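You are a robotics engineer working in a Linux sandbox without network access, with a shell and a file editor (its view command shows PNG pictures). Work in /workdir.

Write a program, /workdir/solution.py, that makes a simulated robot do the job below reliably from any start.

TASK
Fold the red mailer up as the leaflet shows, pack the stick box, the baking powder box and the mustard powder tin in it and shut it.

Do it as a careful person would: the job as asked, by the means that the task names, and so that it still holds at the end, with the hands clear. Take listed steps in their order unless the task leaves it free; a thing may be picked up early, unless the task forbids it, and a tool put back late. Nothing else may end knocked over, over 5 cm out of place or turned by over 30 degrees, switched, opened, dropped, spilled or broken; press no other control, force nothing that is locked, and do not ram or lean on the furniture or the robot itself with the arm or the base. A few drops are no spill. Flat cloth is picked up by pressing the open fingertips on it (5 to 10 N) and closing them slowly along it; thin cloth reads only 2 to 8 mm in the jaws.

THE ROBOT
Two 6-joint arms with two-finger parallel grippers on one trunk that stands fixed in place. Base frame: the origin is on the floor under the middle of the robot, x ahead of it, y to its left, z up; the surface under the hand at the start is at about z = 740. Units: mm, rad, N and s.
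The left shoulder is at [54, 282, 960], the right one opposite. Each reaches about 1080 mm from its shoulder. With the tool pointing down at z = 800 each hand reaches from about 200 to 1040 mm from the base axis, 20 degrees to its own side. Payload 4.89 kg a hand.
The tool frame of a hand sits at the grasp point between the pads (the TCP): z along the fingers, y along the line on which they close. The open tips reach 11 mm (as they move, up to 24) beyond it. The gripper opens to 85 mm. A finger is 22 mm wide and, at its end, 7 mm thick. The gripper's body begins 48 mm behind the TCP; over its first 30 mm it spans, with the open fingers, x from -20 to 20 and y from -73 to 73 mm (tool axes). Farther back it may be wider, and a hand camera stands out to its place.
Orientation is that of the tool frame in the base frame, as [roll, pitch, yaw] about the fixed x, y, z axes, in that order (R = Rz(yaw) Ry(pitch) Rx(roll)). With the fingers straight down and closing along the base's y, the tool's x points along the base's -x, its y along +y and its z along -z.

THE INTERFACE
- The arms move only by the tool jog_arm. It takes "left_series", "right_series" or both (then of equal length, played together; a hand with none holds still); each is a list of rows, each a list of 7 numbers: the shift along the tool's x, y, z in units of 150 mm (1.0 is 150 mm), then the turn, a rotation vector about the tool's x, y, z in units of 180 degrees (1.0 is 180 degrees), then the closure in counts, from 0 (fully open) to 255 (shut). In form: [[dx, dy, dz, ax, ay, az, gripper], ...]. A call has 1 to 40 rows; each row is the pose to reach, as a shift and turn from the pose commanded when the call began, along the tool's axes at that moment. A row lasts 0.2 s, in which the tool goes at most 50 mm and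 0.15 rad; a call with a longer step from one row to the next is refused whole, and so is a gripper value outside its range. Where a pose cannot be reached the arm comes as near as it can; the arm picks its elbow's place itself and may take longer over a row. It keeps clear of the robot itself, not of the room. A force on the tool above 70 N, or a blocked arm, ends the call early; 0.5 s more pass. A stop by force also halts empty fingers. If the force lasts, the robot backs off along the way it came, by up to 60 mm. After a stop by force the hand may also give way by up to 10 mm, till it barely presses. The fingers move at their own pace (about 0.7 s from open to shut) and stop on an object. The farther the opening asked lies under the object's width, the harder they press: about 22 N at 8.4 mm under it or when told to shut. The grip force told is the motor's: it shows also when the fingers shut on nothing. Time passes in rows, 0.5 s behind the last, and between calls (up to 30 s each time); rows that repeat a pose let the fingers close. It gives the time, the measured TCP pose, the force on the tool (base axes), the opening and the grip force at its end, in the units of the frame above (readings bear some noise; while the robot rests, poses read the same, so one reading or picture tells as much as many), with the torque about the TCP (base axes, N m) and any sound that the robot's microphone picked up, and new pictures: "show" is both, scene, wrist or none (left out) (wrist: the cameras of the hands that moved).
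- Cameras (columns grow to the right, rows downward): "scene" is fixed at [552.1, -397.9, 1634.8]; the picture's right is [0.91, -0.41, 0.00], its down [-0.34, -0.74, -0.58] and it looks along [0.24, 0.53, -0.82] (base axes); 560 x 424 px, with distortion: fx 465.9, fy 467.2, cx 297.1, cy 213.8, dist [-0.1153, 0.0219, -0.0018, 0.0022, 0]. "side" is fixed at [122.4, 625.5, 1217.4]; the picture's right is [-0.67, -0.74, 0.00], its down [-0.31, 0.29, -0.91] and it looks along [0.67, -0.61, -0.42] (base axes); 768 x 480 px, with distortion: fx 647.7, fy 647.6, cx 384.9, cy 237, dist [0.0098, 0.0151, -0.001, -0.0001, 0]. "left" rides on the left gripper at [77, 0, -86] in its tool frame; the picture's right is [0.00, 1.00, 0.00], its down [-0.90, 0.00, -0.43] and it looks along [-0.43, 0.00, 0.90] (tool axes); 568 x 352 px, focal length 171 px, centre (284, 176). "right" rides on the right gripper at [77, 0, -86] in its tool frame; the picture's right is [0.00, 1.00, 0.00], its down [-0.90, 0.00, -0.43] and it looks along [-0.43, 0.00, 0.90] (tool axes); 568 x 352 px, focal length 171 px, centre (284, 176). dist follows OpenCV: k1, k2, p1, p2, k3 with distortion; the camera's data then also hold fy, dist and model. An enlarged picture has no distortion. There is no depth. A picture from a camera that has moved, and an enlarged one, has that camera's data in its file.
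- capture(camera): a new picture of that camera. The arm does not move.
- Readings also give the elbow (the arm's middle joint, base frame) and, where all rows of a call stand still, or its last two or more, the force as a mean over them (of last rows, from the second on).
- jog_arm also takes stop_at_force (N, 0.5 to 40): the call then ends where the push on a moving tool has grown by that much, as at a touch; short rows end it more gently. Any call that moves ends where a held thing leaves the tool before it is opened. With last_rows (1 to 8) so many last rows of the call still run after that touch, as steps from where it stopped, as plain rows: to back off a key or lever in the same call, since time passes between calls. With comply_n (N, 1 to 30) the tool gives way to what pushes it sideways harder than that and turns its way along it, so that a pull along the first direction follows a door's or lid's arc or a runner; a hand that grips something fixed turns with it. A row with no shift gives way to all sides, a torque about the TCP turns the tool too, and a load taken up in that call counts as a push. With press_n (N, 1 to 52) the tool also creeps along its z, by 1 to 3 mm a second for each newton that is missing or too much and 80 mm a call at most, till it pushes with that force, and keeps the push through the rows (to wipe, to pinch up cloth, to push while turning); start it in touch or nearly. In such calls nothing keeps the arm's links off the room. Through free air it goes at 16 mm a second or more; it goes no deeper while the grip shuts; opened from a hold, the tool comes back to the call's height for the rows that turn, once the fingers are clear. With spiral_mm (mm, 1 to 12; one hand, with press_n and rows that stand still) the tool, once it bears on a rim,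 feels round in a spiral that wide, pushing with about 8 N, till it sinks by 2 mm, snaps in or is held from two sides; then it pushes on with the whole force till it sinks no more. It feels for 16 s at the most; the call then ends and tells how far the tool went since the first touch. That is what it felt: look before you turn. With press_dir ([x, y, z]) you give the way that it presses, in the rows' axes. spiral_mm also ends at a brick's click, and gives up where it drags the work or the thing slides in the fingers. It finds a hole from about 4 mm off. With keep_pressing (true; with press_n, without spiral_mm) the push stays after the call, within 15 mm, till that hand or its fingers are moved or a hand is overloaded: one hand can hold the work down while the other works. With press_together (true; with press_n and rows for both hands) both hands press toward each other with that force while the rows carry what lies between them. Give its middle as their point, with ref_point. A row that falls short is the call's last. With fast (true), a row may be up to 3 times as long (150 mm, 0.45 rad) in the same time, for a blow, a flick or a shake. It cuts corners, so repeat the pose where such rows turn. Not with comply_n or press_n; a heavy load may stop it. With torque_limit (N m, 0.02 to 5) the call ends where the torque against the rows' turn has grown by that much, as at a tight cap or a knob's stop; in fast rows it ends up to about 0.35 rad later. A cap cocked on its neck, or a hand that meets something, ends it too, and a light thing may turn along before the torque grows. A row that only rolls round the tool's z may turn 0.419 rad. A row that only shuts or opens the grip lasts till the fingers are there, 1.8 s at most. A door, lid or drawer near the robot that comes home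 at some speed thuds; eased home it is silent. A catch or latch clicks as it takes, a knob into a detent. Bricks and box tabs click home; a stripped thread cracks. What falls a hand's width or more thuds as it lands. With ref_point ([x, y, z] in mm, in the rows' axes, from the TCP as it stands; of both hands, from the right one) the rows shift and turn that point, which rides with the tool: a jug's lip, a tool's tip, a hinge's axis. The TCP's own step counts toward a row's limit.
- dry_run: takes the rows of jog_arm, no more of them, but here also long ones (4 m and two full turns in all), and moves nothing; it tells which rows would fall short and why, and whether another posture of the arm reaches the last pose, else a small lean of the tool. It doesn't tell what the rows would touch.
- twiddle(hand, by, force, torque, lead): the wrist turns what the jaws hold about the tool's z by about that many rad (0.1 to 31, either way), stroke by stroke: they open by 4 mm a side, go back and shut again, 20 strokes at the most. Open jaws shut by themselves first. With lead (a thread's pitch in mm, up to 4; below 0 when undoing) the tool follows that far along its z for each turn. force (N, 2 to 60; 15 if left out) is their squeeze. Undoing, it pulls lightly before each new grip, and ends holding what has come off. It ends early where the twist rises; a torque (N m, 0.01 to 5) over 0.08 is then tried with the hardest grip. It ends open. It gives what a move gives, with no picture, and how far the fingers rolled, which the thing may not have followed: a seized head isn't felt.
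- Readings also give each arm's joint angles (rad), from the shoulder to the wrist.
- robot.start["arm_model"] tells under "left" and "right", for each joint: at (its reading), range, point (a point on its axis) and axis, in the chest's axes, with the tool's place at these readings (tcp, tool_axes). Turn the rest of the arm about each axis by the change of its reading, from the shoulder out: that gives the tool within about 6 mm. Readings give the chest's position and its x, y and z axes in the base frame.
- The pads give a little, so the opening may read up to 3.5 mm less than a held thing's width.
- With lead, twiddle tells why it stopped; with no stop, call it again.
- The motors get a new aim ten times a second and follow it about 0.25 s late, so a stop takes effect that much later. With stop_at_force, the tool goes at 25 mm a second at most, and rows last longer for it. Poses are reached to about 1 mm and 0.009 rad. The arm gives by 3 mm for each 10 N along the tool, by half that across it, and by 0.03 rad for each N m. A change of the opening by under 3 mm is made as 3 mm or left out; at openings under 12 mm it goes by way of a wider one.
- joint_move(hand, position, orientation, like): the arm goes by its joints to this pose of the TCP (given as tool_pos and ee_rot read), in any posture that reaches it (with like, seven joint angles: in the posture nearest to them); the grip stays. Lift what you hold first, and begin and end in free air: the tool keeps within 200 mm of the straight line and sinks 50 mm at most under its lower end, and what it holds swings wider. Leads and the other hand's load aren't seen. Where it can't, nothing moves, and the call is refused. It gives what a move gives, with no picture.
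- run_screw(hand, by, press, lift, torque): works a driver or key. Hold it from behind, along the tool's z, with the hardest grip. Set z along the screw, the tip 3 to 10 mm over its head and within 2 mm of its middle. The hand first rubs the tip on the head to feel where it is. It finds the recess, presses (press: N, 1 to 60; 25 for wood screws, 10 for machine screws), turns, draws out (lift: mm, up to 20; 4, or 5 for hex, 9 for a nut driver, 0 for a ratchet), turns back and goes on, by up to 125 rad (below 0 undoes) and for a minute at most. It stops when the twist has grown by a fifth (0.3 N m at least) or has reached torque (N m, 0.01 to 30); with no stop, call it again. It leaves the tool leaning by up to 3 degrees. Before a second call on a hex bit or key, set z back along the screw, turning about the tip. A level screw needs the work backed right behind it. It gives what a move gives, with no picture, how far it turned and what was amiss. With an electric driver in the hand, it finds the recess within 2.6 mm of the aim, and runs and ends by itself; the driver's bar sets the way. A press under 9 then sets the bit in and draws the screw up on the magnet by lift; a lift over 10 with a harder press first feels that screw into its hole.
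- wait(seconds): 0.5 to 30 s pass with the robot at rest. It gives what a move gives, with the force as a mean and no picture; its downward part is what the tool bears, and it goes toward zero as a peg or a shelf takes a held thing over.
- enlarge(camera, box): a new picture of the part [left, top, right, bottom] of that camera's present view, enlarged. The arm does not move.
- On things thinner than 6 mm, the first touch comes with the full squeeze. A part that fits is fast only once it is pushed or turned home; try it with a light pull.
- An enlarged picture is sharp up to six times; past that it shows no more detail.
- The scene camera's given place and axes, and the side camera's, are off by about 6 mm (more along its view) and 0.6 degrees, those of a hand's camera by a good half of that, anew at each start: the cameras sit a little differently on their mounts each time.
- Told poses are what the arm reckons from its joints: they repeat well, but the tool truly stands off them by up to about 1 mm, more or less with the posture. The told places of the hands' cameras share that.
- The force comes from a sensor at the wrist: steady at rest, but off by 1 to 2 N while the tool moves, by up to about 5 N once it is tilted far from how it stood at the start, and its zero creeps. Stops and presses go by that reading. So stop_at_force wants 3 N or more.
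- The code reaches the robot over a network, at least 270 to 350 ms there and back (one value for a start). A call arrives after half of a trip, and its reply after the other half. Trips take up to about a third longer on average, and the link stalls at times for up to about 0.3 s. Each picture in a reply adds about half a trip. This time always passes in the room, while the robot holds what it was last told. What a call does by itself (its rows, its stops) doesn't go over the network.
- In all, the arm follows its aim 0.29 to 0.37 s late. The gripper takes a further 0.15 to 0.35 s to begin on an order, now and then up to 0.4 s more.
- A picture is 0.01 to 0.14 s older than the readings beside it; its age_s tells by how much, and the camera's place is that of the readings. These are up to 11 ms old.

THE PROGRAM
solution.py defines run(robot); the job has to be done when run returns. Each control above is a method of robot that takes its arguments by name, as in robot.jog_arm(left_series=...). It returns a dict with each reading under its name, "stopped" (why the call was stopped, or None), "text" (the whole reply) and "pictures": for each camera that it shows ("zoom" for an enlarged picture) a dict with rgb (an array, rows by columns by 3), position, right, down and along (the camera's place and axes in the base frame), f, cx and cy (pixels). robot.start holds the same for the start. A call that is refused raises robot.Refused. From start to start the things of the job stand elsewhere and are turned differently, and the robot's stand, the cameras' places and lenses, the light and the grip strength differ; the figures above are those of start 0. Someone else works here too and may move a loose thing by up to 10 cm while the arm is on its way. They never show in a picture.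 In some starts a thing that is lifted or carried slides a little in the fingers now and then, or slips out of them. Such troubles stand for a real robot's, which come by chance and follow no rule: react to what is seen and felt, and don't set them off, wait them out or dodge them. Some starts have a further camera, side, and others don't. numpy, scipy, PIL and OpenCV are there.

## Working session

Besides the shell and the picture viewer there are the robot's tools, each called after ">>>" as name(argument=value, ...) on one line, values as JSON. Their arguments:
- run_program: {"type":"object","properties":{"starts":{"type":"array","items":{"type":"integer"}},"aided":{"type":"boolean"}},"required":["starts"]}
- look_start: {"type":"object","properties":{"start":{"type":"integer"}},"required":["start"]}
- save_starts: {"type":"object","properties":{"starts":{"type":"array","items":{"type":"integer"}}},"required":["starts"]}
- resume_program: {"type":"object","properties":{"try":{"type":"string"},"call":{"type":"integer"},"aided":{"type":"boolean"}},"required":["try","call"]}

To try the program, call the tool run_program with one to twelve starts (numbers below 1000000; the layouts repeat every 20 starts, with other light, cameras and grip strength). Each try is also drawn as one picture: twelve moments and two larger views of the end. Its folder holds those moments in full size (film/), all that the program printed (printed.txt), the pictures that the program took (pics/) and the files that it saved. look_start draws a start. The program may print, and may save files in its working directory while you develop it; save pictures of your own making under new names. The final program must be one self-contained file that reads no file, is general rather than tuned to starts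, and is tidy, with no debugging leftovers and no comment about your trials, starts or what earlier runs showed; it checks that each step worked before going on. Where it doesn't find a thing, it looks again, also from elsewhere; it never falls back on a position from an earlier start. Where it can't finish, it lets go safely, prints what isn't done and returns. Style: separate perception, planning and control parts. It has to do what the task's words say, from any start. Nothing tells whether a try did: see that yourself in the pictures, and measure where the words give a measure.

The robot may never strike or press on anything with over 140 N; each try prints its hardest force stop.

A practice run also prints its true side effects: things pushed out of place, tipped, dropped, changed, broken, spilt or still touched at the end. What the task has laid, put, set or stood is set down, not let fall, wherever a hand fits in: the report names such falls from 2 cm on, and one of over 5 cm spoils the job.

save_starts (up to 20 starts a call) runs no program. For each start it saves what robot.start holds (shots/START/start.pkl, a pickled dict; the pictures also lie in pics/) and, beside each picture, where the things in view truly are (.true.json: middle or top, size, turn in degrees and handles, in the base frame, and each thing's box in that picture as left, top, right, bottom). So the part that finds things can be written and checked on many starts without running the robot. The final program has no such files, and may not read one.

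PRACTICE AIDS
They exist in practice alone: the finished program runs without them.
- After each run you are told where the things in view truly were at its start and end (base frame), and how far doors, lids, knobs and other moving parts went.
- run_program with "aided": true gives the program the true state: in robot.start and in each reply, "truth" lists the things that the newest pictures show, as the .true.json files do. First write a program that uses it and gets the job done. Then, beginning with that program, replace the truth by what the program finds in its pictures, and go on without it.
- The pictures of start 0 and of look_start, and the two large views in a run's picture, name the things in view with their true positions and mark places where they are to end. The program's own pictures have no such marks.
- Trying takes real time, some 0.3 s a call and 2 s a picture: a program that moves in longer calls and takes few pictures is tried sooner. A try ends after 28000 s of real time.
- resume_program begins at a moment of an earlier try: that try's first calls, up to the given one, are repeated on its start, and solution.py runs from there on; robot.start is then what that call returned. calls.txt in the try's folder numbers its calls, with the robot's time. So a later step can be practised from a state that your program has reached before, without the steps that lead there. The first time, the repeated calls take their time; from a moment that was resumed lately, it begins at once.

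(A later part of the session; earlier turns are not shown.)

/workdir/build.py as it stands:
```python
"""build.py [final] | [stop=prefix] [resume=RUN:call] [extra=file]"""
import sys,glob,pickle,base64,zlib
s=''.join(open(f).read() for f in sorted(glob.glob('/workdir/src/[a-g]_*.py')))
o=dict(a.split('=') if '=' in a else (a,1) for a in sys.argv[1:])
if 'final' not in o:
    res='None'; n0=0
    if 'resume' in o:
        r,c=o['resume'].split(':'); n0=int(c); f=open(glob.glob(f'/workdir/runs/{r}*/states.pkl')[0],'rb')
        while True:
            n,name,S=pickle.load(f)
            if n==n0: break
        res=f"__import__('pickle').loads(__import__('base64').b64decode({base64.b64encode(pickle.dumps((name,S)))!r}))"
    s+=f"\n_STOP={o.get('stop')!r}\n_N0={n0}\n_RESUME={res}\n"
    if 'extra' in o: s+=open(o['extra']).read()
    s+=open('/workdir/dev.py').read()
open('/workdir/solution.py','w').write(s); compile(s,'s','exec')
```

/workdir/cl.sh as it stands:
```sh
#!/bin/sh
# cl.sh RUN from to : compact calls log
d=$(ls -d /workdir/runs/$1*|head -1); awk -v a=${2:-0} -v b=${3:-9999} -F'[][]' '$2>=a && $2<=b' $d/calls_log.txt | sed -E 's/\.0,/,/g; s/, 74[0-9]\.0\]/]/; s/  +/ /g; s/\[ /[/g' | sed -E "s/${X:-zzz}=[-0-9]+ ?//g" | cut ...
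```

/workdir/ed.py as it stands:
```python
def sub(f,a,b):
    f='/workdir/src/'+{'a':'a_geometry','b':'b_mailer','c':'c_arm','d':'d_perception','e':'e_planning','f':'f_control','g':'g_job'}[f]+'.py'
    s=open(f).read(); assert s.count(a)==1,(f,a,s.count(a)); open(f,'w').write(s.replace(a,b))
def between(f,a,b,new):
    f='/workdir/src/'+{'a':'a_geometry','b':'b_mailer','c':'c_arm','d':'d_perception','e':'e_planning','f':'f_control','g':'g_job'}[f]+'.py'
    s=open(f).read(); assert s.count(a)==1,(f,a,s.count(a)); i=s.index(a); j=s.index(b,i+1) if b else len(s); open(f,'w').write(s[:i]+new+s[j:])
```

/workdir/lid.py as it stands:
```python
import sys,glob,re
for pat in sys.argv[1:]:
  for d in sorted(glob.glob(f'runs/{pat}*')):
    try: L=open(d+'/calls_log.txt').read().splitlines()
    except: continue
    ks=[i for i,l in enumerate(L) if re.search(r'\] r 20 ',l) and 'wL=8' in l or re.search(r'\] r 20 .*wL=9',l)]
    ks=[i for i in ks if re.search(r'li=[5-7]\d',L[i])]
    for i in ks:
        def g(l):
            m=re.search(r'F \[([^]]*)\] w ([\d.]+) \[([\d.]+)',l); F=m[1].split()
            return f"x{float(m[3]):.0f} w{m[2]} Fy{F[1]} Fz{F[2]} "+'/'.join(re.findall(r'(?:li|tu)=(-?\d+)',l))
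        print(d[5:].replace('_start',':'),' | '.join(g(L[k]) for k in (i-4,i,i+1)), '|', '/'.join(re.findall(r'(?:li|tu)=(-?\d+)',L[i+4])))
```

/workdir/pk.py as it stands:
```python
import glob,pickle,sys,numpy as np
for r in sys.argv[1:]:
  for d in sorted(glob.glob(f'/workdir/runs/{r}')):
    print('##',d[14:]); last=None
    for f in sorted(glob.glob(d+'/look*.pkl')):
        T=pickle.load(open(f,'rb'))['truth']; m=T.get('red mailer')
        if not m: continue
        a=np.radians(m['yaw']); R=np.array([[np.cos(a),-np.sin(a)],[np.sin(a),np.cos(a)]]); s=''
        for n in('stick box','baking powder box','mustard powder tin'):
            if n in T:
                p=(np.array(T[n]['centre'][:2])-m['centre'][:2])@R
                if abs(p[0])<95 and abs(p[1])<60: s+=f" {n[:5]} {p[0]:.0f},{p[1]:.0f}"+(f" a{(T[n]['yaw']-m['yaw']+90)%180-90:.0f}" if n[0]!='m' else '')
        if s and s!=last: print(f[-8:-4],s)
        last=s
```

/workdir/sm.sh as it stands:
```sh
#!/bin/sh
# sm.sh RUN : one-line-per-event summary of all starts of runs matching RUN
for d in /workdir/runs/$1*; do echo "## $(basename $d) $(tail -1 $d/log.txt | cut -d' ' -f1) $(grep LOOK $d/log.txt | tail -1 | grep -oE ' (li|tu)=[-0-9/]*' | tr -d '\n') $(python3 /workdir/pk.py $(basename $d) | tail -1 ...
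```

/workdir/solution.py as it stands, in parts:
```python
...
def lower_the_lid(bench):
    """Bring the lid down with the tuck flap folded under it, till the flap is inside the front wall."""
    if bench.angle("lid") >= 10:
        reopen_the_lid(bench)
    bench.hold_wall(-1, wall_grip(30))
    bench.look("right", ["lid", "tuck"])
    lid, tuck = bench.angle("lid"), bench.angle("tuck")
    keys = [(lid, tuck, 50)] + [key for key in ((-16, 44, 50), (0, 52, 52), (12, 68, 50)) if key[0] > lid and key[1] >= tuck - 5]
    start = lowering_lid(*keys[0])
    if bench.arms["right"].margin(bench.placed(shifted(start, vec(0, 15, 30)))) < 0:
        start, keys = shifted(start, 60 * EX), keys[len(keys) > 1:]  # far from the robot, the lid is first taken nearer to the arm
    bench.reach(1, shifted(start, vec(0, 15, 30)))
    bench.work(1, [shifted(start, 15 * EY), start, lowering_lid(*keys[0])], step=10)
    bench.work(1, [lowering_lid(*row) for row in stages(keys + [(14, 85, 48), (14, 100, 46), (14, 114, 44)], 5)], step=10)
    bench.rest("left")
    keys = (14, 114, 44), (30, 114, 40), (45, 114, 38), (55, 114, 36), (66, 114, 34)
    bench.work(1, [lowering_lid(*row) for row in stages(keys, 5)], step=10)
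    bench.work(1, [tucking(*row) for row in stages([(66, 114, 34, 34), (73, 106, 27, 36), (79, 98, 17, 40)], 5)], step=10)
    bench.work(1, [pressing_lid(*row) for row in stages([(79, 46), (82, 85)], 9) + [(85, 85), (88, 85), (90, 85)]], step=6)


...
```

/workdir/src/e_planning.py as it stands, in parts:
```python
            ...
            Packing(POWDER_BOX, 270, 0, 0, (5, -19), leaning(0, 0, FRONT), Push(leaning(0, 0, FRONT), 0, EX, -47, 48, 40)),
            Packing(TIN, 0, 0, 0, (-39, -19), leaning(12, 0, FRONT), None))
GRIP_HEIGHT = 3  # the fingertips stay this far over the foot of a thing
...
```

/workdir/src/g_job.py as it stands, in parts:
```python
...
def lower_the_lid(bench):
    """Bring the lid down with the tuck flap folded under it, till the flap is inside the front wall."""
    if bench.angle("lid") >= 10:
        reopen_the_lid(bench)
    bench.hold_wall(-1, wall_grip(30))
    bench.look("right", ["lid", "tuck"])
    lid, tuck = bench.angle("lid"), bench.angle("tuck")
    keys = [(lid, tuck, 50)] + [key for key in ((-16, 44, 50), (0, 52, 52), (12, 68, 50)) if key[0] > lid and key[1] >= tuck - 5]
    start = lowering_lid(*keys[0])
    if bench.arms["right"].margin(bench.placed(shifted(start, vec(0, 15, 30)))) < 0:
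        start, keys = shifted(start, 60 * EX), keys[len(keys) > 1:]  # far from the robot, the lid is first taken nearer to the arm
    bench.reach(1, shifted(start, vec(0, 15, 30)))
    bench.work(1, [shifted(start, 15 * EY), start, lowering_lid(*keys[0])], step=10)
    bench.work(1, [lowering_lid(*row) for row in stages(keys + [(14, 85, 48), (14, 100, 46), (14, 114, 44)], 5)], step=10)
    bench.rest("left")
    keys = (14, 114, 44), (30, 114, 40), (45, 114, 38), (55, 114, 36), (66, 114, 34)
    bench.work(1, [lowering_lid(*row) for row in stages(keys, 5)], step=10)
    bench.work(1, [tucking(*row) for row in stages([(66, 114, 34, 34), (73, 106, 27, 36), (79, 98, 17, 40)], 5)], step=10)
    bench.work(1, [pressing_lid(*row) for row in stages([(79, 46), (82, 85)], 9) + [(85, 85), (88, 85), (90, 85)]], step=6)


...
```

>>> resume_program(try="081_start19", call=344, aided=true)

```text
start 19: the program ran to its end; ended at 1128 s after 91 calls; force stops 1, the hardest at 70 N; side effects: none; picture: runs/082_start19/film.png
truly, at the start (base frame, mm): red mailer middle [694.0, -46.0, 741.0], turned -107.0 degrees; stick box middle [621.0, 217.0, 749.0], turned -93.0 degrees; red mailer inside top [697.0, -47.0, 743.0], turned -107.0 degrees; baking powder box middle [783.0, -430.0, 749.0], turned -148.0 degrees; mustard powder tin middle [821.0, -322.0, 749.0], turned -178.0 degrees; red mailer right inner wall middle [633.0, -241.0, 741.0], turned to 0.0 degrees (shut 90.0, open 0.0); red mailer left front ear middle [645.0, 95.0, 741.0], turned to -0.0 degrees (shut 90.0, open 0.0); red mailer right wall top middle [643.0, -207.0, 741.0], turned to 0.0 degrees (shut 90.0, open 0.0); red mailer left inner wall middle [755.0, 150.0, 741.0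], turned to 0.0 degrees (shut 90.0, open 0.0); red mailer left wall top middle [744.0, 116.0, 741.0], turned to 0.0 degrees (shut 90.0, open 0.0); red mailer left outer wall middle [733.0, 80.0, 741.0], turned to -0.0 degrees (shut 90.0, open 0.0); red mailer right outer wall middle [654.0, -172.0, 741.0], turned to -0.0 degrees (shut 90.0, open 0.0); red mailer right front ear middle [573.0, -134.0, 741.0], turned to -0.0 degrees (shut 90.0, open 0.0); red mailer front wall middle [608.0, -19.0, 741.0], turned to 0.0 degrees (shut 90.0, open 0.0); red mailer right back ear middle [743.0, -187.0, 741.0], turned to 0.0 degrees (shut 90.0, open 0.0); red mailer left back ear middle [814.0, 43.0, 741.0], turned to 0.0 degrees (shut 90.0, open 0.0)
truly, at the end (base frame, mm): red mailer middle [648.0, -5.0, 741.0], turned -92.0 degrees; stick box middle [682.0, -9.0, 752.0], turned -92.0 degrees; red mailer inside top [652.0, -6.0, 743.0], turned -92.0 degrees; baking powder box middle [627.0, -53.0, 752.0], turned -93.0 degrees; mustard powder tin middle [631.0, 33.0, 752.0], turned -163.0 degrees
truly, parts that move: red mailer right inner wall turns from 90 (shut) to 0 (open) degrees: 0 at the start, -0.4 to 139.1 on the way, 88.7 at the end; red mailer left front ear turns from 90 (shut) to 0 (open) degrees: -0 at the start, -11.8 to 162 on the way, 89.5 at the end; red mailer right wall top turns from 90 (shut) to 0 (open) degrees: 0 at the start, -2.2 to 94.1 on the way, 90.7 at the end; red mailer left inner wall turns from 90 (shut) to 0 (open) degrees: 0 at the start, 0 to 137.8 on the way, 90.1 at the end; red mailer left wall top turns from 90 (shut) to 0 (open) degrees: 0 at the start, -2.2 to 93.9 on the way, 89.3 at the end; red mailer left outer wall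 turns from 90 (shut) to 0 (open) degrees: -0 at the start, -0 to 90.6 on the way, 89.6 at the end; red mailer right outer wall turns from 90 (shut) to 0 (open) degrees: -0 at the start, -0 to 90.5 on the way, 89.6 at the end; red mailer right front ear turns from 90 (shut) to 0 (open) degrees: -0 at the start, -11.7 to 162.3 on the way, 89.5 at the end
The mailer is folded, packed and shut.
```

```bash
cd /workdir; ./sm.sh 082; X='(li|tu|w[RL]|[fb]e[RL]|fr|ba|[oti][RL])' ./cl.sh 082 344 412 | awk '{print}' | grep -v "w 85" ; python3 lid.py 082; X='(w[RL]|[fb]e[RL]|fr|ba|[oti][RL])' ./cl.sh 082 418 434
```

```text
## 082_start19 [434]  li=91/91 tu=88/88 0434  stick 3,34 a0 bakin 49,-19 a-1 musta -37,-18 | The mailer is folded, packed and shut.|
[345] l 2 [-93.3 -27. 71.7] F [0.5 -1.2 -1. ] w 24.4 [649, -4] -92.0 0 
[346] l 2 [-93.3 -60.7 143.7] F [0.4 -0.7 -1.6] w 24.4 [649, -4] -92.0 0 
[349] l 10 [-329. -37.8 73.2] F [0.5 -0.6 -0.5] w 62.1 [649, -4] -92.0 0 
[351] l 10 [-329.3 -36.3 58.2] F [0.9 -0.8 -0.5] w 62.1 [649, -4] -92.0 0 
[352] l 4 [-329.4 -36.6 23.6] F [0.7 -0.8 -0.5] w 62.1 [649, -4] -92.0 0 
[353] l 2 [-328.8 -35.5 27.8] F [0.5 -0.7 -0.9] w 35.1 [649, -4] -92.0 0 
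[356] l 31 [10.2 -1.2 63.5] F [0.5 -0.4 -0.7] w 35.1 [649, -4] -92.0 0 
[357] l 6 [10.3 -0.7 31.1] F [0. -0.1 0.1] w 35.1 [649, -4] -92.0 0 
[358] l 2 [9.4 -1.2 31. ] F [0.1 -0.5 -0.4] w 40.9 [648, -5] -92.0 0 
[359] l 7 [9.5 -1.7 125.8] F [0.4 -0.5 -1. ] w 41.2 [648, -5] -92.0 0 
[362] l 10 [1.9 -32.2 127.3] F [0.6 -0.2 -0.7] w 49.9 [648, -5] -92.0 0 
[363] l 6 [2.6 -31.6 47.9] F [0.7 -1.2 -0.6] w 49.9 [648, -5] -92.0 0 
[364] l 3 [2.4 -31.5 31.4] F [0.9 -0.6 -0.4] w 49.9 [648, -5] -92.0 0 
[365] l 6 [1.9 4.1 31.7] F [0.6 -1. -1.5] w 49.9 [649, -5] -92.0 0 
[366] l 5 [2.7 4.1 131. ] F [0.3 -0.2 -1.3] w 49.9 [649, -5] -92.0 0 
[375] r 2 [419.5 152.4 18.1] F [0.8 0.8 1.3] w 74.8 [649, -5] -92.0 0 
[379] r 30 [5.4 -19.7 52. ] F [0.6 0.4 0.5] w 74.8 [649, -5] -92.0 0 
[380] r 6 [5.3 -19.6 33. ] F [0.8 1.2 1.2] w 74.8 [649, -5] -92.0 0 
[381] r 2 [5.3 -19.6 33. ] F [0.7 0.9 0.7] w 80.0 [649, -5] -92.0 0 
[382] r 6 [5. -19.3 115.4] F [0.3 0.6 0.2] w 80.0 [649, -5] -92.0 0 
[383] r 10 [-0.1 36.7 219.6] F [1.1 0.7 0. ] w 82.9 [649, -5] -92.0 0 
[385] r 10 [-47.2 -18.7 128.7] F [1.1 1.9 0.9] w 0.0 [649, -5] -92.0 0 
[386] r 6 [-47.3 -18.8 49.9] F [0.3 0.8 0.5] w 0.0 [649, -5] -92.0 0 
[387] r 3 [-46.8 -19. 33. ] F [0.9 1.1 0.3] w 0.0 [649, -5] -92.0 0 
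[388] r 6 [-12. -19.1 33.7] F [1.3 0.9 0. ] w 0.0 [649, -5] -92.0 0 
[389] r 5 [-12.4 -18.2 133.9] F [0.4 1. 0.3] w 0.0 [649, -5] -92.0 0 
[394] r 10 [333.5 105.2 67.7] F [0.7 1.1 -0.1] w 77.1 [649, -5] -92.0 0 
[396] r 10 [334. 106.6 52.5] F [0.2 0.7 0.2] w 77.1 [649, -5] -92.0 0 
[397] r 4 [334.1 107. 17. ] F [1. 1.4 1.2] w 77.1 [649, -5] -92.0 0 
[398] r 2 [334.2 106.7 24.1] F [1.1 0.7 0.3] w 50.8 [649, -5] -92.0 0 
[402] r 22 [-35.1 -19.2 63.2] F [0.4 1. 0.8] w 50.8 [649, -5] -92.0 0 
[403] r 6 [-34.7 -18.8 32. ] F [0.3 0.8 1.1] w 50.8 [649, -5] -92.0 0 
[404] r 2 [-34.7 -18.9 32. ] F [0.5 0.8 0.6] w 56.3 [649, -5] -92.0 0 
[405] r 7 [-34.2 -19.2 126.7] F [0.2 0.8 0. ] w 56.3 [649, -5] -92.0 0 
082:19 x649 w45.2 Fy-0.5 Fz3.4 16/110 | x650 w41.2 Fy-0.3 Fz2.6 64/109 | x650 w44.1 Fy0.9 Fz2.1 77/100 | 91/88
[418] l 2 [-95.2 -28.2 73. ] F [0.3 -0.7 -1.1] w 9.6 [649, -5] -92.0 0 li=-31 tu=40 
[419] r 10 [167.8 14.1 252. ] F [0.8 1.2 0.7] w 85.3 [649, -5] -92.0 0 li=-31 
[421] r 18 [-0.6 151.9 260.7] F [1.4 1.6 0.4] w 36.8 [649, -5] -92.0 0 li=-31 tu=40 
[422] r 6 [-0. 136.6 231.3] F [0.8 1.4 0. ] w 36.8 [649, -5] -92.0 0 li=-29 tu=40 
[423] r 30 [-0.1 16.8 169.9] F [0.9 -0.5 3.4] w 45.2 [649, -5] -92.0 0 li=16 tu=110 
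[424] l 2 [-93.6 -27.9 73.1] F [0.6 -1.2 -0.9] w 24.4 [649, -5] -92.0 0 li=16 tu=110 
[425] l 2 [-93.9 -62.2 145.3] F [0.6 -0.9 -1.2] w 24.4 [652, -5] -92.0 0 li=17 tu=108 
[426] l 18 [-475. -216.8 339.2] F [1.1 -0.5 -1. ] w 24.4 [653, -5] -92.0 0 li=17 tu=108 
[427] r 20 [0.7 -41.4 109.7] F [-0.4 -0.3 2.6] w 41.2 [650, -5] -92.0 0 li=64 tu=109 
[428] r 10 [0.2 -38.2 100.2] F [0.3 0.9 2.1] w 44.1 [650, -6] -92.0 0 li=77 tu=100 
[429] r 12 [0.2 -57. 72.7] F [1.1 -0.4 3.1] w 85.3 [648, -5] -92.0 0 li=88 tu=92 
[430] r 8 10 [0.3 -56.2 67.8] F [0.8 0.8 9.9] w 85.5 [648, -5] -92.0 0 li=91 tu=88 
[431] r 5 [0.6 -56.6 103.7] F [0.8 0.3 0.2] w 85.3 [648, -5] -92.0 0 li=91 tu=88 
[432] r 4 [1.2 -156.3 223.5] F [0.6 -0.1 -0.3] w 85.3 [648, -5] -92.0 0 li=91 tu=88 
[433] r 19 [193.2 -20.4 154.1] F [0.9 2.9 2. ] w 85.3 [648, -5] -92.0 0 li=91 tu=88 
```

```bash
cd /workdir; cat pk.py | head -30; for r in 082_start19 081_start0 081_start3 081_start4; do python3 pk.py $r; done
```

```text
import glob,pickle,sys,numpy as np
for r in sys.argv[1:]:
  for d in sorted(glob.glob(f'/workdir/runs/{r}')):
    print('##',d[14:]); last=None
    for f in sorted(glob.glob(d+'/look*.pkl')):
        T=pickle.load(open(f,'rb'))['truth']; m=T.get('red mailer')
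        if not m: continue
        a=np.radians(m['yaw']); R=np.array([[np.cos(a),-np.sin(a)],[np.sin(a),np.cos(a)]]); s=''
        for n in('stick box','baking powder box','mustard powder tin'):
            if n in T:
                p=(np.array(T[n]['centre'][:2])-m['centre'][:2])@R
                if abs(p[0])<95 and abs(p[1])<60: s+=f" {n[:5]} {p[0]:.0f},{p[1]:.0f}"+(f" a{(T[n]['yaw']-m['yaw']+90)%180-90:.0f}" if n[0]!='m' else '')
        if s and s!=last: print(f[-8:-4],s)
        last=s
## 082_start19
0361  stick 1,-1 a-1
0368  stick 2,33 a-1
0384  stick 2,33 a-1 bakin 6,-20 a0
0391  stick 2,33 a-1 bakin 39,-20 a-2
0407  stick 2,33 a-1 bakin 46,-20 a-2 musta -37,-19
0420  stick 2,34 a0 bakin 46,-20 a-2 musta -37,-18
0434  stick 3,34 a0 bakin 49,-19 a-1 musta -37,-18
## 081_start0
0361  stick 4,1 a0
0368  stick 4,32 a0
0385  stick 4,32 a0 bakin 6,-20 a0
0392  stick 4,32 a0 bakin 40,-21 a-1
0409  stick 4,32 a0 bakin 44,-20 a-1 musta -38,-19
0420  stick 5,32 a0 bakin 44,-21 a-1 musta -38,-19
0434  stick 6,30 a0 bakin 47,-23 a-2 musta -38,-21
## 081_start3
0365  stick 4,0 a0
0372  stick 3,28 a0
0389  stick 3,28 a0 bakin 5,-19 a0
0396  stick 3,28 a0 bakin 39,-20 a-2
0413  stick 3,28 a0 bakin 43,-20 a-1 musta -40,-20
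0437  stick 4,27 a0 bakin 44,-22 a-2 musta -40,-21
## 081_start4
0344  stick 3,-1 a0
0351  stick 3,32 a0
0368  stick 3,32 a0 bakin 6,-18 a1
0375  stick 3,32 a0 bakin 40,-20 a-1
0392  stick 3,32 a0 bakin 42,-20 a-1 musta -39,-18
0405  stick 3,32 a0 bakin 41,-20 a-1 musta -39,-18
0420  stick 4,32 a0 bakin 43,-20 a-2 musta -39,-18
```

```bash
cd /workdir; sed -i 's/Packing(TIN, 0, 0, 0, (-39, -19)/Packing(TIN, 0, 0, 0, (-41, -19)/' src/e_planning.py; grep -n "=====" runs/082_start19/log.txt | tail -2; python3 build.py resume=082_start19:391; sed -i 's/vec(0, 15, 30)))) < 0:/vec(0, 15, 30)))) < 1000:/' solution.py; grep -c "< 1000" solution.py
```

```text
1:[344] ===== pack the things
37:[415] ===== shut the lid
1
```

>>> resume_program(try="082_start19", call=391, aided=true)

```text
start 19: the program ran to its end; ended at 1132 s after 47 calls; force stops 0; side effects: none; picture: runs/083_start19/film.png
truly, at the start (base frame, mm): red mailer middle [694.0, -46.0, 741.0], turned -107.0 degrees; stick box middle [621.0, 217.0, 749.0], turned -93.0 degrees; red mailer inside top [697.0, -47.0, 743.0], turned -107.0 degrees; baking powder box middle [783.0, -430.0, 749.0], turned -148.0 degrees; mustard powder tin middle [821.0, -322.0, 749.0], turned -178.0 degrees; red mailer right inner wall middle [633.0, -241.0, 741.0], turned to 0.0 degrees (shut 90.0, open 0.0); red mailer left front ear middle [645.0, 95.0, 741.0], turned to -0.0 degrees (shut 90.0, open 0.0); red mailer right wall top middle [643.0, -207.0, 741.0], turned to 0.0 degrees (shut 90.0, open 0.0); red mailer left inner wall middle [755.0, 150.0, 741.0], turned to 0.0 degrees (shut 90.0, open 0.0); red mailer left wall top middle [744.0, 116.0, 741.0], turned to 0.0 degrees (shut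 90.0, open 0.0); red mailer left outer wall middle [733.0, 80.0, 741.0], turned to -0.0 degrees (shut 90.0, open 0.0); red mailer right outer wall middle [654.0, -172.0, 741.0], turned to -0.0 degrees (shut 90.0, open 0.0); red mailer right front ear middle [573.0, -134.0, 741.0], turned to -0.0 degrees (shut 90.0, open 0.0); red mailer front wall middle [608.0, -19.0, 741.0], turned to 0.0 degrees (shut 90.0, open 0.0); red mailer right back ear middle [743.0, -187.0, 741.0], turned to 0.0 degrees (shut 90.0, open 0.0); red mailer left back ear middle [814.0, 43.0, 741.0], turned to 0.0 degrees (shut 90.0, open 0.0)
truly, at the end (base frame, mm): red mailer middle [652.0, -4.0, 741.0], turned -92.0 degrees; stick box middle [684.0, -8.0, 752.0], turned -92.0 degrees; baking powder box middle [629.0, -49.0, 752.0], turned -94.0 degrees; mustard powder tin middle [634.0, 36.0, 752.0], turned -157.0 degrees
truly, parts that move: red mailer right inner wall turns from 90 (shut) to 0 (open) degrees: 0 at the start, 0 to 88.5 on the way, 88.5 at the end; red mailer left front ear turns from 90 (shut) to 0 (open) degrees: -0 at the start, -0 to 89.6 on the way, 89.5 at the end; red mailer right wall top turns from 90 (shut) to 0 (open) degrees: 0 at the start, 0 to 91.1 on the way, 90.9 at the end; red mailer left inner wall turns from 90 (shut) to 0 (open) degrees: 0 at the start, 0 to 90 on the way, 90 at the end; red mailer left wall top turns from 90 (shut) to 0 (open) degrees: 0 at the start, 0 to 92.1 on the way, 89.4 at the end; red mailer left outer wall turns from 90 (shut) to 0 (open) degrees: -0 at the start, -0 to 89.9 on the way, 89.6 at the end; red mailer right outer wall turns from 90 (shut) to 0 (open) degrees: -0 at the start, -0 to 89.6 on the way, 89.6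 at the end; red mailer right front ear turns from 90 (shut) to 0 (open) degrees: -0 at the start, -0 to 89.5 on the way, 89.5 at the end
The mailer is folded, packed and shut.
```

```bash
cd /workdir; ./sm.sh 083; python3 pk.py 083_start19; python3 lid.py 083;  X='(w[RL]|[fb]e[RL]|fr|ba|[oti][RL])' ./cl.sh 083 423 434; python3 build.py
```

```text
## 083_start19 [437]  li=91/91 tu=88/88 0437  stick 3,32 a0 bakin 46,-21 a-2 musta -39,-19 | The mailer is folded, packed and shut.|
## 083_start19
0392  stick 2,33 a0 bakin 41,-21 a0
0409  stick 2,33 a0 bakin 45,-21 a-1 musta -38,-19
0422  stick 2,33 a1 bakin 45,-21 a-1 musta -38,-19
0437  stick 3,32 a0 bakin 46,-21 a-2 musta -39,-19
083:19 x649 w45.2 Fy-0.6 Fz3. 15/112 | x655 w40.0 Fy-0.7 Fz0.9 66/105 | x655 w39.7 Fy-0.2 Fz0.6 66/105 | 91/88
[423] r 18 [60.9 152.2 260.6] F [0.2 1.4 0.8] w 37.7 [649, -4] -92.0 0 li=-31 tu=40 
[424] r 14 [-0. 89.7 239.5] F [1.6 2.2 0.7] w 37.7 [649, -4] -92.0 0 li=-14 tu=42 
[425] r 25 [-0.9 18.1 169.4] F [0.7 -0.6 3. ] w 45.2 [649, -4] -92.0 0 li=15 tu=112 
[426] l 2 [-93.6 -28.1 72.4] F [0.5 -0.6 -1. ] w 24.4 [649, -4] -92.0 0 li=15 tu=112 
[427] l 2 [-93.6 -62.1 145.4] F [0.3 -0.9 -1.5] w 24.4 [653, -4] -92.0 0 li=16 tu=111 
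[428] l 18 [-473.6 -219.2 340.8] F [1.3 -0.6 -1.2] w 24.4 [653, -4] -92.0 0 li=16 tu=110 
[429] r 20 [-0.8 -40.4 108.7] F [0.2 -0.7 0.9] w 40.0 [655, -4] -93.0 0 li=66 tu=105 
[430] r 1 [0.4 -41. 109.1] F [-0.4 -0.2 0.6] w 39.7 [655, -4] -93.0 0 li=66 tu=105 
[431] r 10 [0.4 -38.6 100.2] F [-0.5 -0.3 1.1] w 42.9 [655, -5] -93.0 0 li=78 tu=100 
[432] r 12 [-0.2 -57.4 72.8] F [1.2 -0.8 2.8] w 85.3 [652, -4] -92.0 0 li=88 tu=92 
[433] r 8 10 [-0. -56.5 67.4] F [1.3 0.2 9.4] w 85.5 [652, -4] -92.0 0 li=91 tu=88 
[434] r 5 [-0. -56.7 103.4] F [0.9 0.6 -0.7] w 85.3 [652, -4] -92.0 0 li=91 tu=88 
```

```bash
cd /workdir; python3 lid.py 069 073 081 2>&1 | cut -c1-150
```

```text
069:1 x532 w44.4 Fy-1.3 Fz3.4 14/111 | x534 w45.6 Fy1. Fz1.3 61/108 | x533 w41.2 Fy-0.4 Fz2.8 63/111 | 91/88
069:10 x611 w43.9 Fy-1.9 Fz4.9 14/113 | x612 w39.6 Fy0.1 Fz2.2 64/113 | x615 w42.2 Fy-0.3 Fz2.8 77/100 | 91/88
069:11 x576 w44.4 Fy-2.9 Fz4. 14/111 | x574 w40.5 Fy-1. Fz2.8 63/114 | x577 w42.9 Fy-2.3 Fz2.9 76/101 | 91/88
069:12 x609 w45.2 Fy-1.6 Fz5.4 15/110 | x609 w41.6 Fy0.1 Fz2.1 63/112 | x611 w43.2 Fy0.7 Fz3. 76/101 | 78/100
069:2 x529 w46.5 Fy-1.6 Fz2.8 14/109 | x528 w40.2 Fy-0.9 Fz2. 63/113 | x530 w43.0 Fy0.3 Fz2.5 76/101 | 91/88
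069:3 x607 w44.4 Fy-1.7 Fz4.4 14/112 | x605 w40.8 Fy0.3 Fz1.3 59/116 | x606 w40.4 Fy-0.8 Fz1. 62/116 | 78/100
073:14 x647 w45.1 Fy-1.8 Fz2.5 13/110 | x650 w39.7 Fy-0.1 Fz0.7 64/109 | x651 w44.8 Fy-0.8 Fz1.7 76/101 | 91/88
073:15 x571 w45.1 Fy-1. Fz4.5 14/110 | x572 w40.0 Fy-0.7 Fz1.3 63/110 | x574 w42.4 Fy0.6 Fz2.1 77/100 | 91/88
073:16 x520 w45.1 Fy-1.1 Fz3.2 13/110 | x518 w40.4 Fy0.2 Fz2. 62/115 | x521 w43.2 Fy0.1 Fz2. 76/101 | 91/88
073:17 x604 w44.9 Fy-1.4 Fz2.6 14/111 | x605 w40.8 Fy-0.2 Fz0.2 63/112 | x606 w42.7 Fy0.6 Fz1.2 77/100 | 91/88
073:18 x606 w45.5 Fy-1.1 Fz4.4 14/110 | x604 w41.6 Fy-1.1 Fz3.7 62/114 | x607 w43.6 Fy-0.8 Fz3.7 76/101 | 91/88
081:0 x646 w46.8 Fy-1.5 Fz4.5 15/111 | x645 w42.4 Fy2.3 Fz2.9 61/116 | x649 w43.5 Fy1.5 Fz2.5 77/100 | 91/88
081:3 x607 w44.0 Fy-1.5 Fz4.1 14/112 | x609 w41.2 Fy0.2 Fz1.2 63/110 | x611 w43.2 Fy0.1 Fz2.4 77/100 | 91/88
081:4 x599 w44.8 Fy-1.8 Fz3.2 14/110 | x601 w47.5 Fy-1.9 Fz2.6 60/106 | x600 w41.0 Fy-1.7 Fz0.6 63/110 | 91/88
```

```bash
cd /workdir; cat > e_.py <<'EOF'
from ed import *
sub('g','(14, 100, 46), (14, 114, 44)]','(14, 100, 46), (14, 116, 44)]')
sub('g','keys = (14, 114, 44), (30, 114, 40), (45, 114, 38), (55, 114, 36), (66, 114, 34)','keys = (14, 116, 44), (30, 118, 40), (45, 119, 38), (55, 119, 36), (66, 117, 34)')
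sub('g','[(66, 114, 34, 34), (73, 106, 27, 36)','[(66, 117, 34, 34), (73, 106, 27, 36)')
EOF
python3 e_.py; python3 build.py
```

```text
(no output)
```

>>> run_program(starts=[25,26,27,28,21,32], aided=true)

```text
start 25: the program ran to its end; ended at 1086 s after 420 calls; force stops 0; side effects: none; picture: runs/084_start25/film.png
truly, at the start (base frame, mm): red mailer middle [576.0, -152.0, 741.0], turned 107.0 degrees; stick box middle [625.0, 332.0, 749.0], turned -156.0 degrees; red mailer inside top [573.0, -153.0, 743.0], turned 107.0 degrees; baking powder box middle [642.0, -497.0, 749.0], turned -150.0 degrees; mustard powder tin middle [491.0, -420.0, 749.0], turned -18.0 degrees; red mailer left inner wall middle [637.0, -348.0, 741.0], turned to 0.0 degrees (shut 90.0, open 0.0); red mailer left wall top middle [626.0, -313.0, 741.0], turned to 0.0 degrees (shut 90.0, open 0.0); red mailer right front ear middle [626.0, -11.0, 741.0], turned to -0.0 degrees (shut 90.0, open 0.0); red mailer right inner wall middle [516.0, 44.0, 741.0], turned to 0.0 degrees (shut 90.0, open 0.0); red mailer left outer wall middle [615.0, -278.0, 741.0], turned to -0.0 degrees (shut 90.0, open 0.0); red mailer right wall top middle [527.0, 10.0, 741.0], turned to 0.0 degrees (shut 90.0, open 0.0); red mailer left back ear middle [527.0, -293.0, 741.0], turned to 0.0 degrees (shut 90.0, open 0.0); red mailer right outer wall middle [538.0, -26.0, 741.0], turned to -0.0 degrees (shut 90.0, open 0.0); mailer leaflet middle [902.0, 70.0, 873.0], turned -78.0 degrees; red mailer left lid wing middle [439.0, -311.0, 741.0], turned to 0.0 degrees (shut 90.0, open 0.0); red mailer left front ear middle [696.0, -240.0, 741.0], turned to -0.0 degrees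 (shut 90.0, open 0.0)
truly, at the end (base frame, mm): red mailer middle [481.0, -3.0, 741.0], turned -86.0 degrees; stick box middle [515.0, -5.0, 752.0], turned 94.0 degrees; red mailer inside top [485.0, -2.0, 743.0], turned -86.0 degrees; baking powder box middle [464.0, -49.0, 752.0], turned -87.0 degrees; mustard powder tin middle [456.0, 35.0, 752.0], turned -26.0 degrees
truly, parts that move: red mailer left inner wall turns from 90 (shut) to 0 (open) degrees: 0 at the start, -0.3 to 137 on the way, 89.6 at the end; red mailer left wall top turns from 90 (shut) to 0 (open) degrees: 0 at the start, -2.3 to 94.2 on the way, 89.7 at the end; red mailer right front ear turns from 90 (shut) to 0 (open) degrees: -0 at the start, -12.2 to 161 on the way, 89.5 at the end; red mailer right inner wall turns from 90 (shut) to 0 (open) degrees: 0 at the start, 0 to 136.6 on the way, 88.7 at the end; red mailer left outer wall turns from 90 (shut) to 0 (open) degrees: -0 at the start, -0.1 to 90.5 on the way, 89.6 at the end; red mailer right wall top turns from 90 (shut) to 0 (open) degrees: 0 at the start, -2.2 to 93.8 on the way, 90.7 at the end; red mailer left back ear turns from 90 (shut) to 0 (open) degrees: 0 at the start, -15.8 to 158.8 on the way, 89.5 at the end; red mailer right outer wall turns from 90 (shut) to 0 (open) degrees: -0 at the start, -0 to 90.5 on the way, 89.6 at the end
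The mailer is folded, packed and shut.

start 26: the program ran to its end; ended at 1207 s after 457 calls; force stops 0; side effects: none; picture: runs/084_start26/film.png
truly, at the start (base frame, mm): red mailer middle [731.0, -13.0, 741.0], turned -85.0 degrees; stick box middle [867.0, 317.0, 749.0], turned -90.0 degrees; red mailer inside top [735.0, -13.0, 743.0], turned -85.0 degrees; baking powder box middle [777.0, -339.0, 749.0], turned -18.0 degrees; mustard powder tin middle [624.0, -388.0, 749.0], turned -51.0 degrees; red mailer left front ear middle [632.0, 98.0, 741.0], turned to -0.0 degrees (shut 90.0, open 0.0); red mailer front wall middle [642.0, -22.0, 741.0], turned to 0.0 degrees (shut 90.0, open 0.0); red mailer left outer wall middle [719.0, 118.0, 741.0], turned to -0.0 degrees (shut 90.0, open 0.0); red mailer left wall top middle [716.0, 155.0, 741.0], turned to 0.0 degrees (shut 90.0, open 0.0); red mailer left inner wall middle [713.0, 191.0, 741.0], turned to 0.0 degrees (shut 90.0, open 0.0); red mailer left back ear middle [809.0, 114.0, 741.0], turned to 0.0 degrees (shut 90.0, open 0.0); red mailer right front ear middle [654.0, -141.0, 741.0], turned to -0.0 degrees (shut 90.0, open 0.0); red mailer back wall middle [821.0, -5.0, 741.0], turned to -0.0 degrees (shut 90.0, open 0.0); red mailer right outer wall middle [743.0, -145.0, 741.0], turned to -0.0 degrees (shut 90.0, open 0.0); red mailer left lid wing middle [899.0, 114.0, 741.0], turned to 0.0 degrees (shut 90.0, open 0.0); red mailer right inner wall middle [750.0, -218.0, 741.0], turned to 0.0 degrees (shut 90.0, open 0.0)
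truly, at the end (base frame, mm): red mailer middle [662.0, -1.0, 741.0], turned -86.0 degrees; stick box middle [697.0, -3.0, 752.0], turned 94.0 degrees; red mailer inside top [666.0, 0.0, 743.0], turned -86.0 degrees; baking powder box middle [643.0, -47.0, 752.0], turned -87.0 degrees; mustard powder tin middle [638.0, 37.0, 752.0], turned -50.0 degrees
truly, parts that move: red mailer left front ear turns from 90 (shut) to 0 (open) degrees: -0 at the start, -11.4 to 161.9 on the way, 89.5 at the end; red mailer front wall turns from 90 (shut) to 0 (open) degrees: 0 at the start, 0 to 143.9 on the way, 89.3 at the end; red mailer left outer wall turns from 90 (shut) to 0 (open) degrees: -0 at the start, -0 to 90.5 on the way, 89.6 at the end; red mailer left wall top turns from 90 (shut) to 0 (open) degrees: 0 at the start, -2.2 to 94.1 on the way, 89.3 at the end; red mailer left inner wall turns from 90 (shut) to 0 (open) degrees: 0 at the start, 0 to 137.6 on the way, 90.1 at the end; red mailer left back ear turns from 90 (shut) to 0 (open) degrees: 0 at the start, -15.4 to 159.7 on the way, 89.5 at the end; red mailer right front ear turns from 90 (shut) to 0 (open) degrees: -0 at the start, -11.5 to 161.4 on the way, 89.5 at the end; red mailer back wall turns from 90 (shut) to 0 (open) degrees: -0 at the start, -0.1 to 146.9 on the way, 91.1 at the end
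pack the things: the mustard powder tin slipped out of the fingers
The mailer is folded, packed and shut.

start 27: the program ran to its end; ended at 1118 s after 426 calls; force stops 0; side effects: none; picture: runs/084_start27/film.png
truly, at the start (base frame, mm): red mailer middle [715.0, -52.0, 741.0], turned -65.0 degrees; stick box middle [711.0, 428.0, 749.0], turned -174.0 degrees; red mailer inside top [719.0, -51.0, 743.0], turned -65.0 degrees; baking powder box middle [820.0, -403.0, 749.0], turned -70.0 degrees; mustard powder tin middle [622.0, -276.0, 749.0], turned -176.0 degrees; red mailer left inner wall middle [628.0, 133.0, 741.0], turned to 0.0 degrees (shut 90.0, open 0.0); red mailer right inner wall middle [803.0, -238.0, 741.0], turned to 0.0 degrees (shut 90.0, open 0.0); red mailer right front ear middle [687.0, -199.0, 741.0], turned to -0.0 degrees (shut 90.0, open 0.0); red mailer left wall top middle [643.0, 100.0, 741.0], turned to 0.0 degrees (shut 90.0, open 0.0); red mailer right wall top middle [788.0, -205.0, 741.0], turned to 0.0 degrees (shut 90.0, open 0.0); red mailer right outer wall middle [772.0, -172.0, 741.0], turned to -0.0 degrees (shut 90.0, open 0.0); red mailer left outer wall middle [659.0, 67.0, 741.0], turned to -0.0 degrees (shut 90.0, open 0.0); red mailer left front ear middle [584.0, 18.0, 741.0], turned to -0.0 degrees (shut 90.0, open 0.0); red mailer left back ear middle [744.0, 94.0, 741.0], turned to 0.0 degrees (shut 90.0, open 0.0); red mailer right back ear middle [847.0, -123.0, 741.0], turned to 0.0 degrees (shut 90.0, open 0.0); red mailer front wall middle [634.0, -91.0, 741.0], turned to 0.0 degrees (shut 90.0, open 0.0)
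truly, at the end (base frame, mm): red mailer middle [650.0, -6.0, 741.0], turned -93.0 degrees; stick box middle [680.0, -13.0, 752.0], turned 87.0 degrees; red mailer inside top [654.0, -6.0, 743.0], turned -93.0 degrees; baking powder box middle [627.0, -49.0, 752.0], turned -94.0 degrees; mustard powder tin middle [632.0, 35.0, 752.0], turned -174.0 degrees
truly, parts that move: red mailer left inner wall turns from 90 (shut) to 0 (open) degrees: 0 at the start, 0 to 137.3 on the way, 90 at the end; red mailer right inner wall turns from 90 (shut) to 0 (open) degrees: 0 at the start, 0 to 137.3 on the way, 88.4 at the end; red mailer right front ear turns from 90 (shut) to 0 (open) degrees: -0 at the start, -11.3 to 163.1 on the way, 89.5 at the end; red mailer left wall top turns from 90 (shut) to 0 (open) degrees: 0 at the start, -2.2 to 94 on the way, 89.3 at the end; red mailer right wall top turns from 90 (shut) to 0 (open) degrees: 0 at the start, -2.3 to 94.3 on the way, 90.9 at the end; red mailer right outer wall turns from 90 (shut) to 0 (open) degrees: -0 at the start, -0 to 90.5 on the way, 89.6 at the end; red mailer left outer wall turns from 90 (shut) to 0 (open) degrees: -0 at the start, -0 to 90.5 on the way, 89.6 at the end; red mailer left front ear turns from 90 (shut) to 0 (open) degrees: -0 at the start, -11.5 to 163.8 on the way, 89.5 at the end
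The mailer is folded, packed and shut.

start 28: the program ran to its end; ended at 1087 s after 415 calls; force stops 0; side effects: none; picture: runs/084_start28/film.png
truly, at the start (base frame, mm): red mailer middle [647.0, -104.0, 741.0], turned -55.0 degrees; stick box middle [589.0, 214.0, 749.0], turned 1.0 degrees; red mailer inside top [650.0, -101.0, 743.0], turned -55.0 degrees; baking powder box middle [758.0, -394.0, 749.0], turned -166.0 degrees; mustard powder tin middle [709.0, -494.0, 749.0], turned -107.0 degrees; red mailer left inner wall middle [529.0, 64.0, 741.0], turned to 0.0 degrees (shut 90.0, open 0.0); red mailer left wall top middle [550.0, 34.0, 741.0], turned to 0.0 degrees (shut 90.0, open 0.0); red mailer left outer wall middle [571.0, 4.0, 741.0], turned to -0.0 degrees (shut 90.0, open 0.0); red mailer left back ear middle [651.0, 45.0, 741.0], turned to 0.0 degrees (shut 90.0, open 0.0); red mailer left front ear middle [506.0, -57.0, 741.0], turned to -0.0 degrees (shut 90.0, open 0.0); red mailer left lid wing middle [729.0, 90.0, 741.0], turned to 0.0 degrees (shut 90.0, open 0.0); red mailer back wall middle [721.0, -52.0, 741.0], turned to -0.0 degrees (shut 90.0, open 0.0); red mailer right front ear middle [644.0, -253.0, 741.0], turned to -0.0 degrees (shut 90.0, open 0.0); red mailer right inner wall middle [765.0, -272.0, 741.0], turned to 0.0 degrees (shut 90.0, open 0.0); red mailer right wall top middle [744.0, -242.0, 741.0], turned to 0.0 degrees (shut 90.0, open 0.0); red mailer front wall middle [574.0, -155.0, 741.0], turned to 0.0 degrees (shut 90.0, open 0.0)
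truly, at the end (base frame, mm): red mailer middle [606.0, 1.0, 741.0], turned -86.0 degrees; stick box middle [638.0, -4.0, 752.0], turned -86.0 degrees; red mailer inside top [610.0, 1.0, 743.0], turned -86.0 degrees; baking powder box middle [586.0, -46.0, 752.0], turned -88.0 degrees; mustard powder tin middle [584.0, 40.0, 752.0], turned -73.0 degrees
truly, parts that move: red mailer left inner wall turns from 90 (shut) to 0 (open) degrees: 0 at the start, -0.4 to 135.8 on the way, 89.8 at the end; red mailer left wall top turns from 90 (shut) to 0 (open) degrees: 0 at the start, -2.3 to 94.2 on the way, 89.6 at the end; red mailer left outer wall turns from 90 (shut) to 0 (open) degrees: -0 at the start, -0.1 to 90.5 on the way, 89.6 at the end; red mailer left back ear turns from 90 (shut) to 0 (open) degrees: 0 at the start, -15.9 to 158.6 on the way, 89.5 at the end; red mailer left front ear turns from 90 (shut) to 0 (open) degrees: -0 at the start, -11.4 to 161.3 on the way, 89.5 at the end; red mailer left lid wing turns from 90 (shut) to 0 (open) degrees: 0 at the start, -2.2 to 169.5 on the way, 89.1 at the end; red mailer back wall turns from 90 (shut) to 0 (open) degrees: -0 at the start, -0.1 to 147.2 on the way, 91.1 at the end; red mailer right front ear turns from 90 (shut) to 0 (open) degrees: -0 at the start, -11.6 to 162.3 on the way, 89.5 at the end
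The mailer is folded, packed and shut.

start 21: the program ran to its end; ended at 1211 s after 478 calls; force stops 1, the hardest at 70 N; side effects: none; picture: runs/084_start21/film.png
truly, at the start (base frame, mm): red mailer middle [507.0, 129.0, 741.0], turned -93.0 degrees; stick box middle [669.0, 334.0, 749.0], turned -110.0 degrees; red mailer inside top [511.0, 129.0, 743.0], turned -93.0 degrees; baking powder box middle [622.0, -176.0, 749.0], turned 2.0 degrees; mustard powder tin middle [499.0, -178.0, 749.0], turned 60.0 degrees; red mailer right inner wall middle [495.0, -75.0, 741.0], turned to 0.0 degrees (shut 90.0, open 0.0); red mailer right back ear middle [589.0, 5.0, 741.0], turned to 0.0 degrees (shut 90.0, open 0.0); red mailer right wall top middle [497.0, -39.0, 741.0], turned to 0.0 degrees (shut 90.0, open 0.0); red mailer right lid wing middle [679.0, 8.0, 741.0], turned to 0.0 degrees (shut 90.0, open 0.0); red mailer left back ear middle [602.0, 244.0, 741.0], turned to 0.0 degrees (shut 90.0, open 0.0); red mailer left lid wing middle [691.0, 231.0, 741.0], turned to 0.0 degrees (shut 90.0, open 0.0); red mailer right outer wall middle [500.0, -2.0, 741.0], turned to -0.0 degrees (shut 90.0, open 0.0); red mailer left inner wall middle [518.0, 334.0, 741.0], turned to 0.0 degrees (shut 90.0, open 0.0); red mailer left wall top middle [516.0, 298.0, 741.0], turned to 0.0 degrees (shut 90.0, open 0.0); red mailer left outer wall middle [514.0, 261.0, 741.0], turned to -0.0 degrees (shut 90.0, open 0.0); red mailer lid middle [685.0, 119.0, 741.0], turned to -0.0 degrees (shut 90.0, open 0.0)
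truly, at the end (base frame, mm): red mailer middle [532.0, -6.0, 741.0], turned -93.0 degrees; stick box middle [564.0, -11.0, 752.0], turned 87.0 degrees; red mailer inside top [536.0, -6.0, 743.0], turned -93.0 degrees; baking powder box middle [510.0, -49.0, 752.0], turned 86.0 degrees; mustard powder tin middle [514.0, 33.0, 752.0], turned 52.0 degrees
truly, parts that move: red mailer right inner wall turns from 90 (shut) to 0 (open) degrees: 0 at the start, 0 to 136.8 on the way, 88.5 at the end; red mailer right back ear turns from 90 (shut) to 0 (open) degrees: 0 at the start, -15.9 to 161.3 on the way, 89.5 at the end; red mailer right wall top turns from 90 (shut) to 0 (open) degrees: 0 at the start, -2.2 to 94.1 on the way, 90.9 at the end; red mailer right lid wing turns from 90 (shut) to 0 (open) degrees: 0 at the start, -2.2 to 172 on the way, 90 at the end; red mailer left back ear turns from 90 (shut) to 0 (open) degrees: 0 at the start, -15.9 to 160.9 on the way, 89.5 at the end; red mailer left lid wing turns from 90 (shut) to 0 (open) degrees: 0 at the start, -3.7 to 169.4 on the way, 89.1 at the end; red mailer right outer wall turns from 90 (shut) to 0 (open) degrees: -0 at the start, -0 to 90.5 on the way, 89.6 at the end; red mailer left inner wall turns from 90 (shut) to 0 (open) degrees: 0 at the start, 0 to 137.9 on the way, 90 at the end
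clear the way: the baking powder box slipped out of the fingers
The mailer is folded, packed and shut.

start 32: the program ran to its end; ended at 1098 s after 422 calls; force stops 0; side effects: none; picture: runs/084_start32/film.png
truly, at the start (base frame, mm): red mailer middle [656.0, 76.0, 741.0], turned -56.0 degrees; stick box middle [678.0, 383.0, 749.0], turned 174.0 degrees; red mailer inside top [659.0, 79.0, 743.0], turned -56.0 degrees; baking powder box middle [615.0, -249.0, 749.0], turned 87.0 degrees; mustard powder tin middle [546.0, -409.0, 749.0], turned -151.0 degrees; red mailer left wall top middle [562.0, 217.0, 741.0], turned to 0.0 degrees (shut 90.0, open 0.0); red mailer left outer wall middle [582.0, 186.0, 741.0], turned to -0.0 degrees (shut 90.0, open 0.0); red mailer left inner wall middle [542.0, 247.0, 741.0], turned to 0.0 degrees (shut 90.0, open 0.0); red mailer left back ear middle [663.0, 226.0, 741.0], turned to 0.0 degrees (shut 90.0, open 0.0); red mailer left front ear middle [515.0, 127.0, 741.0], turned to -0.0 degrees (shut 90.0, open 0.0); red mailer right front ear middle [648.0, -73.0, 741.0], turned to -0.0 degrees (shut 90.0, open 0.0); red mailer left lid wing middle [742.0, 268.0, 741.0], turned to 0.0 degrees (shut 90.0, open 0.0); red mailer back wall middle [731.0, 126.0, 741.0], turned to -0.0 degrees (shut 90.0, open 0.0); red mailer front wall middle [581.0, 27.0, 741.0], turned to 0.0 degrees (shut 90.0, open 0.0); red mailer right inner wall middle [769.0, -94.0, 741.0], turned to 0.0 degrees (shut 90.0, open 0.0); red mailer right wall top middle [749.0, -64.0, 741.0], turned to 0.0 degrees (shut 90.0, open 0.0)
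truly, at the end (base frame, mm): red mailer middle [609.0, -3.0, 741.0], turned -88.0 degrees; stick box middle [637.0, -7.0, 752.0], turned 92.0 degrees; red mailer inside top [613.0, -3.0, 743.0], turned -88.0 degrees; baking powder box middle [587.0, -47.0, 752.0], turned 91.0 degrees; mustard powder tin middle [584.0, 36.0, 752.0], turned -124.0 degrees
truly, parts that move: red mailer left wall top turns from 90 (shut) to 0 (open) degrees: 0 at the start, -2.3 to 94.5 on the way, 90.1 at the end; red mailer left outer wall turns from 90 (shut) to 0 (open) degrees: -0 at the start, -0 to 90.5 on the way, 89.6 at the end; red mailer left inner wall turns from 90 (shut) to 0 (open) degrees: 0 at the start, 0 to 135.8 on the way, 89.3 at the end; red mailer left back ear turns from 90 (shut) to 0 (open) degrees: 0 at the start, -15.8 to 157.5 on the way, 89.5 at the end; red mailer left front ear turns from 90 (shut) to 0 (open) degrees: -0 at the start, -11.6 to 162.9 on the way, 89.5 at the end; red mailer right front ear turns from 90 (shut) to 0 (open) degrees: -0 at the start, -11.7 to 161.8 on the way, 89.5 at the end; red mailer left lid wing turns from 90 (shut) to 0 (open) degrees: 0 at the start, -2 to 168 on the way, 89.1 at the end; red mailer back wall turns from 90 (shut) to 0 (open) degrees: -0 at the start, -0.1 to 147.3 on the way, 91.1 at the end
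The mailer is folded, packed and shut.
```

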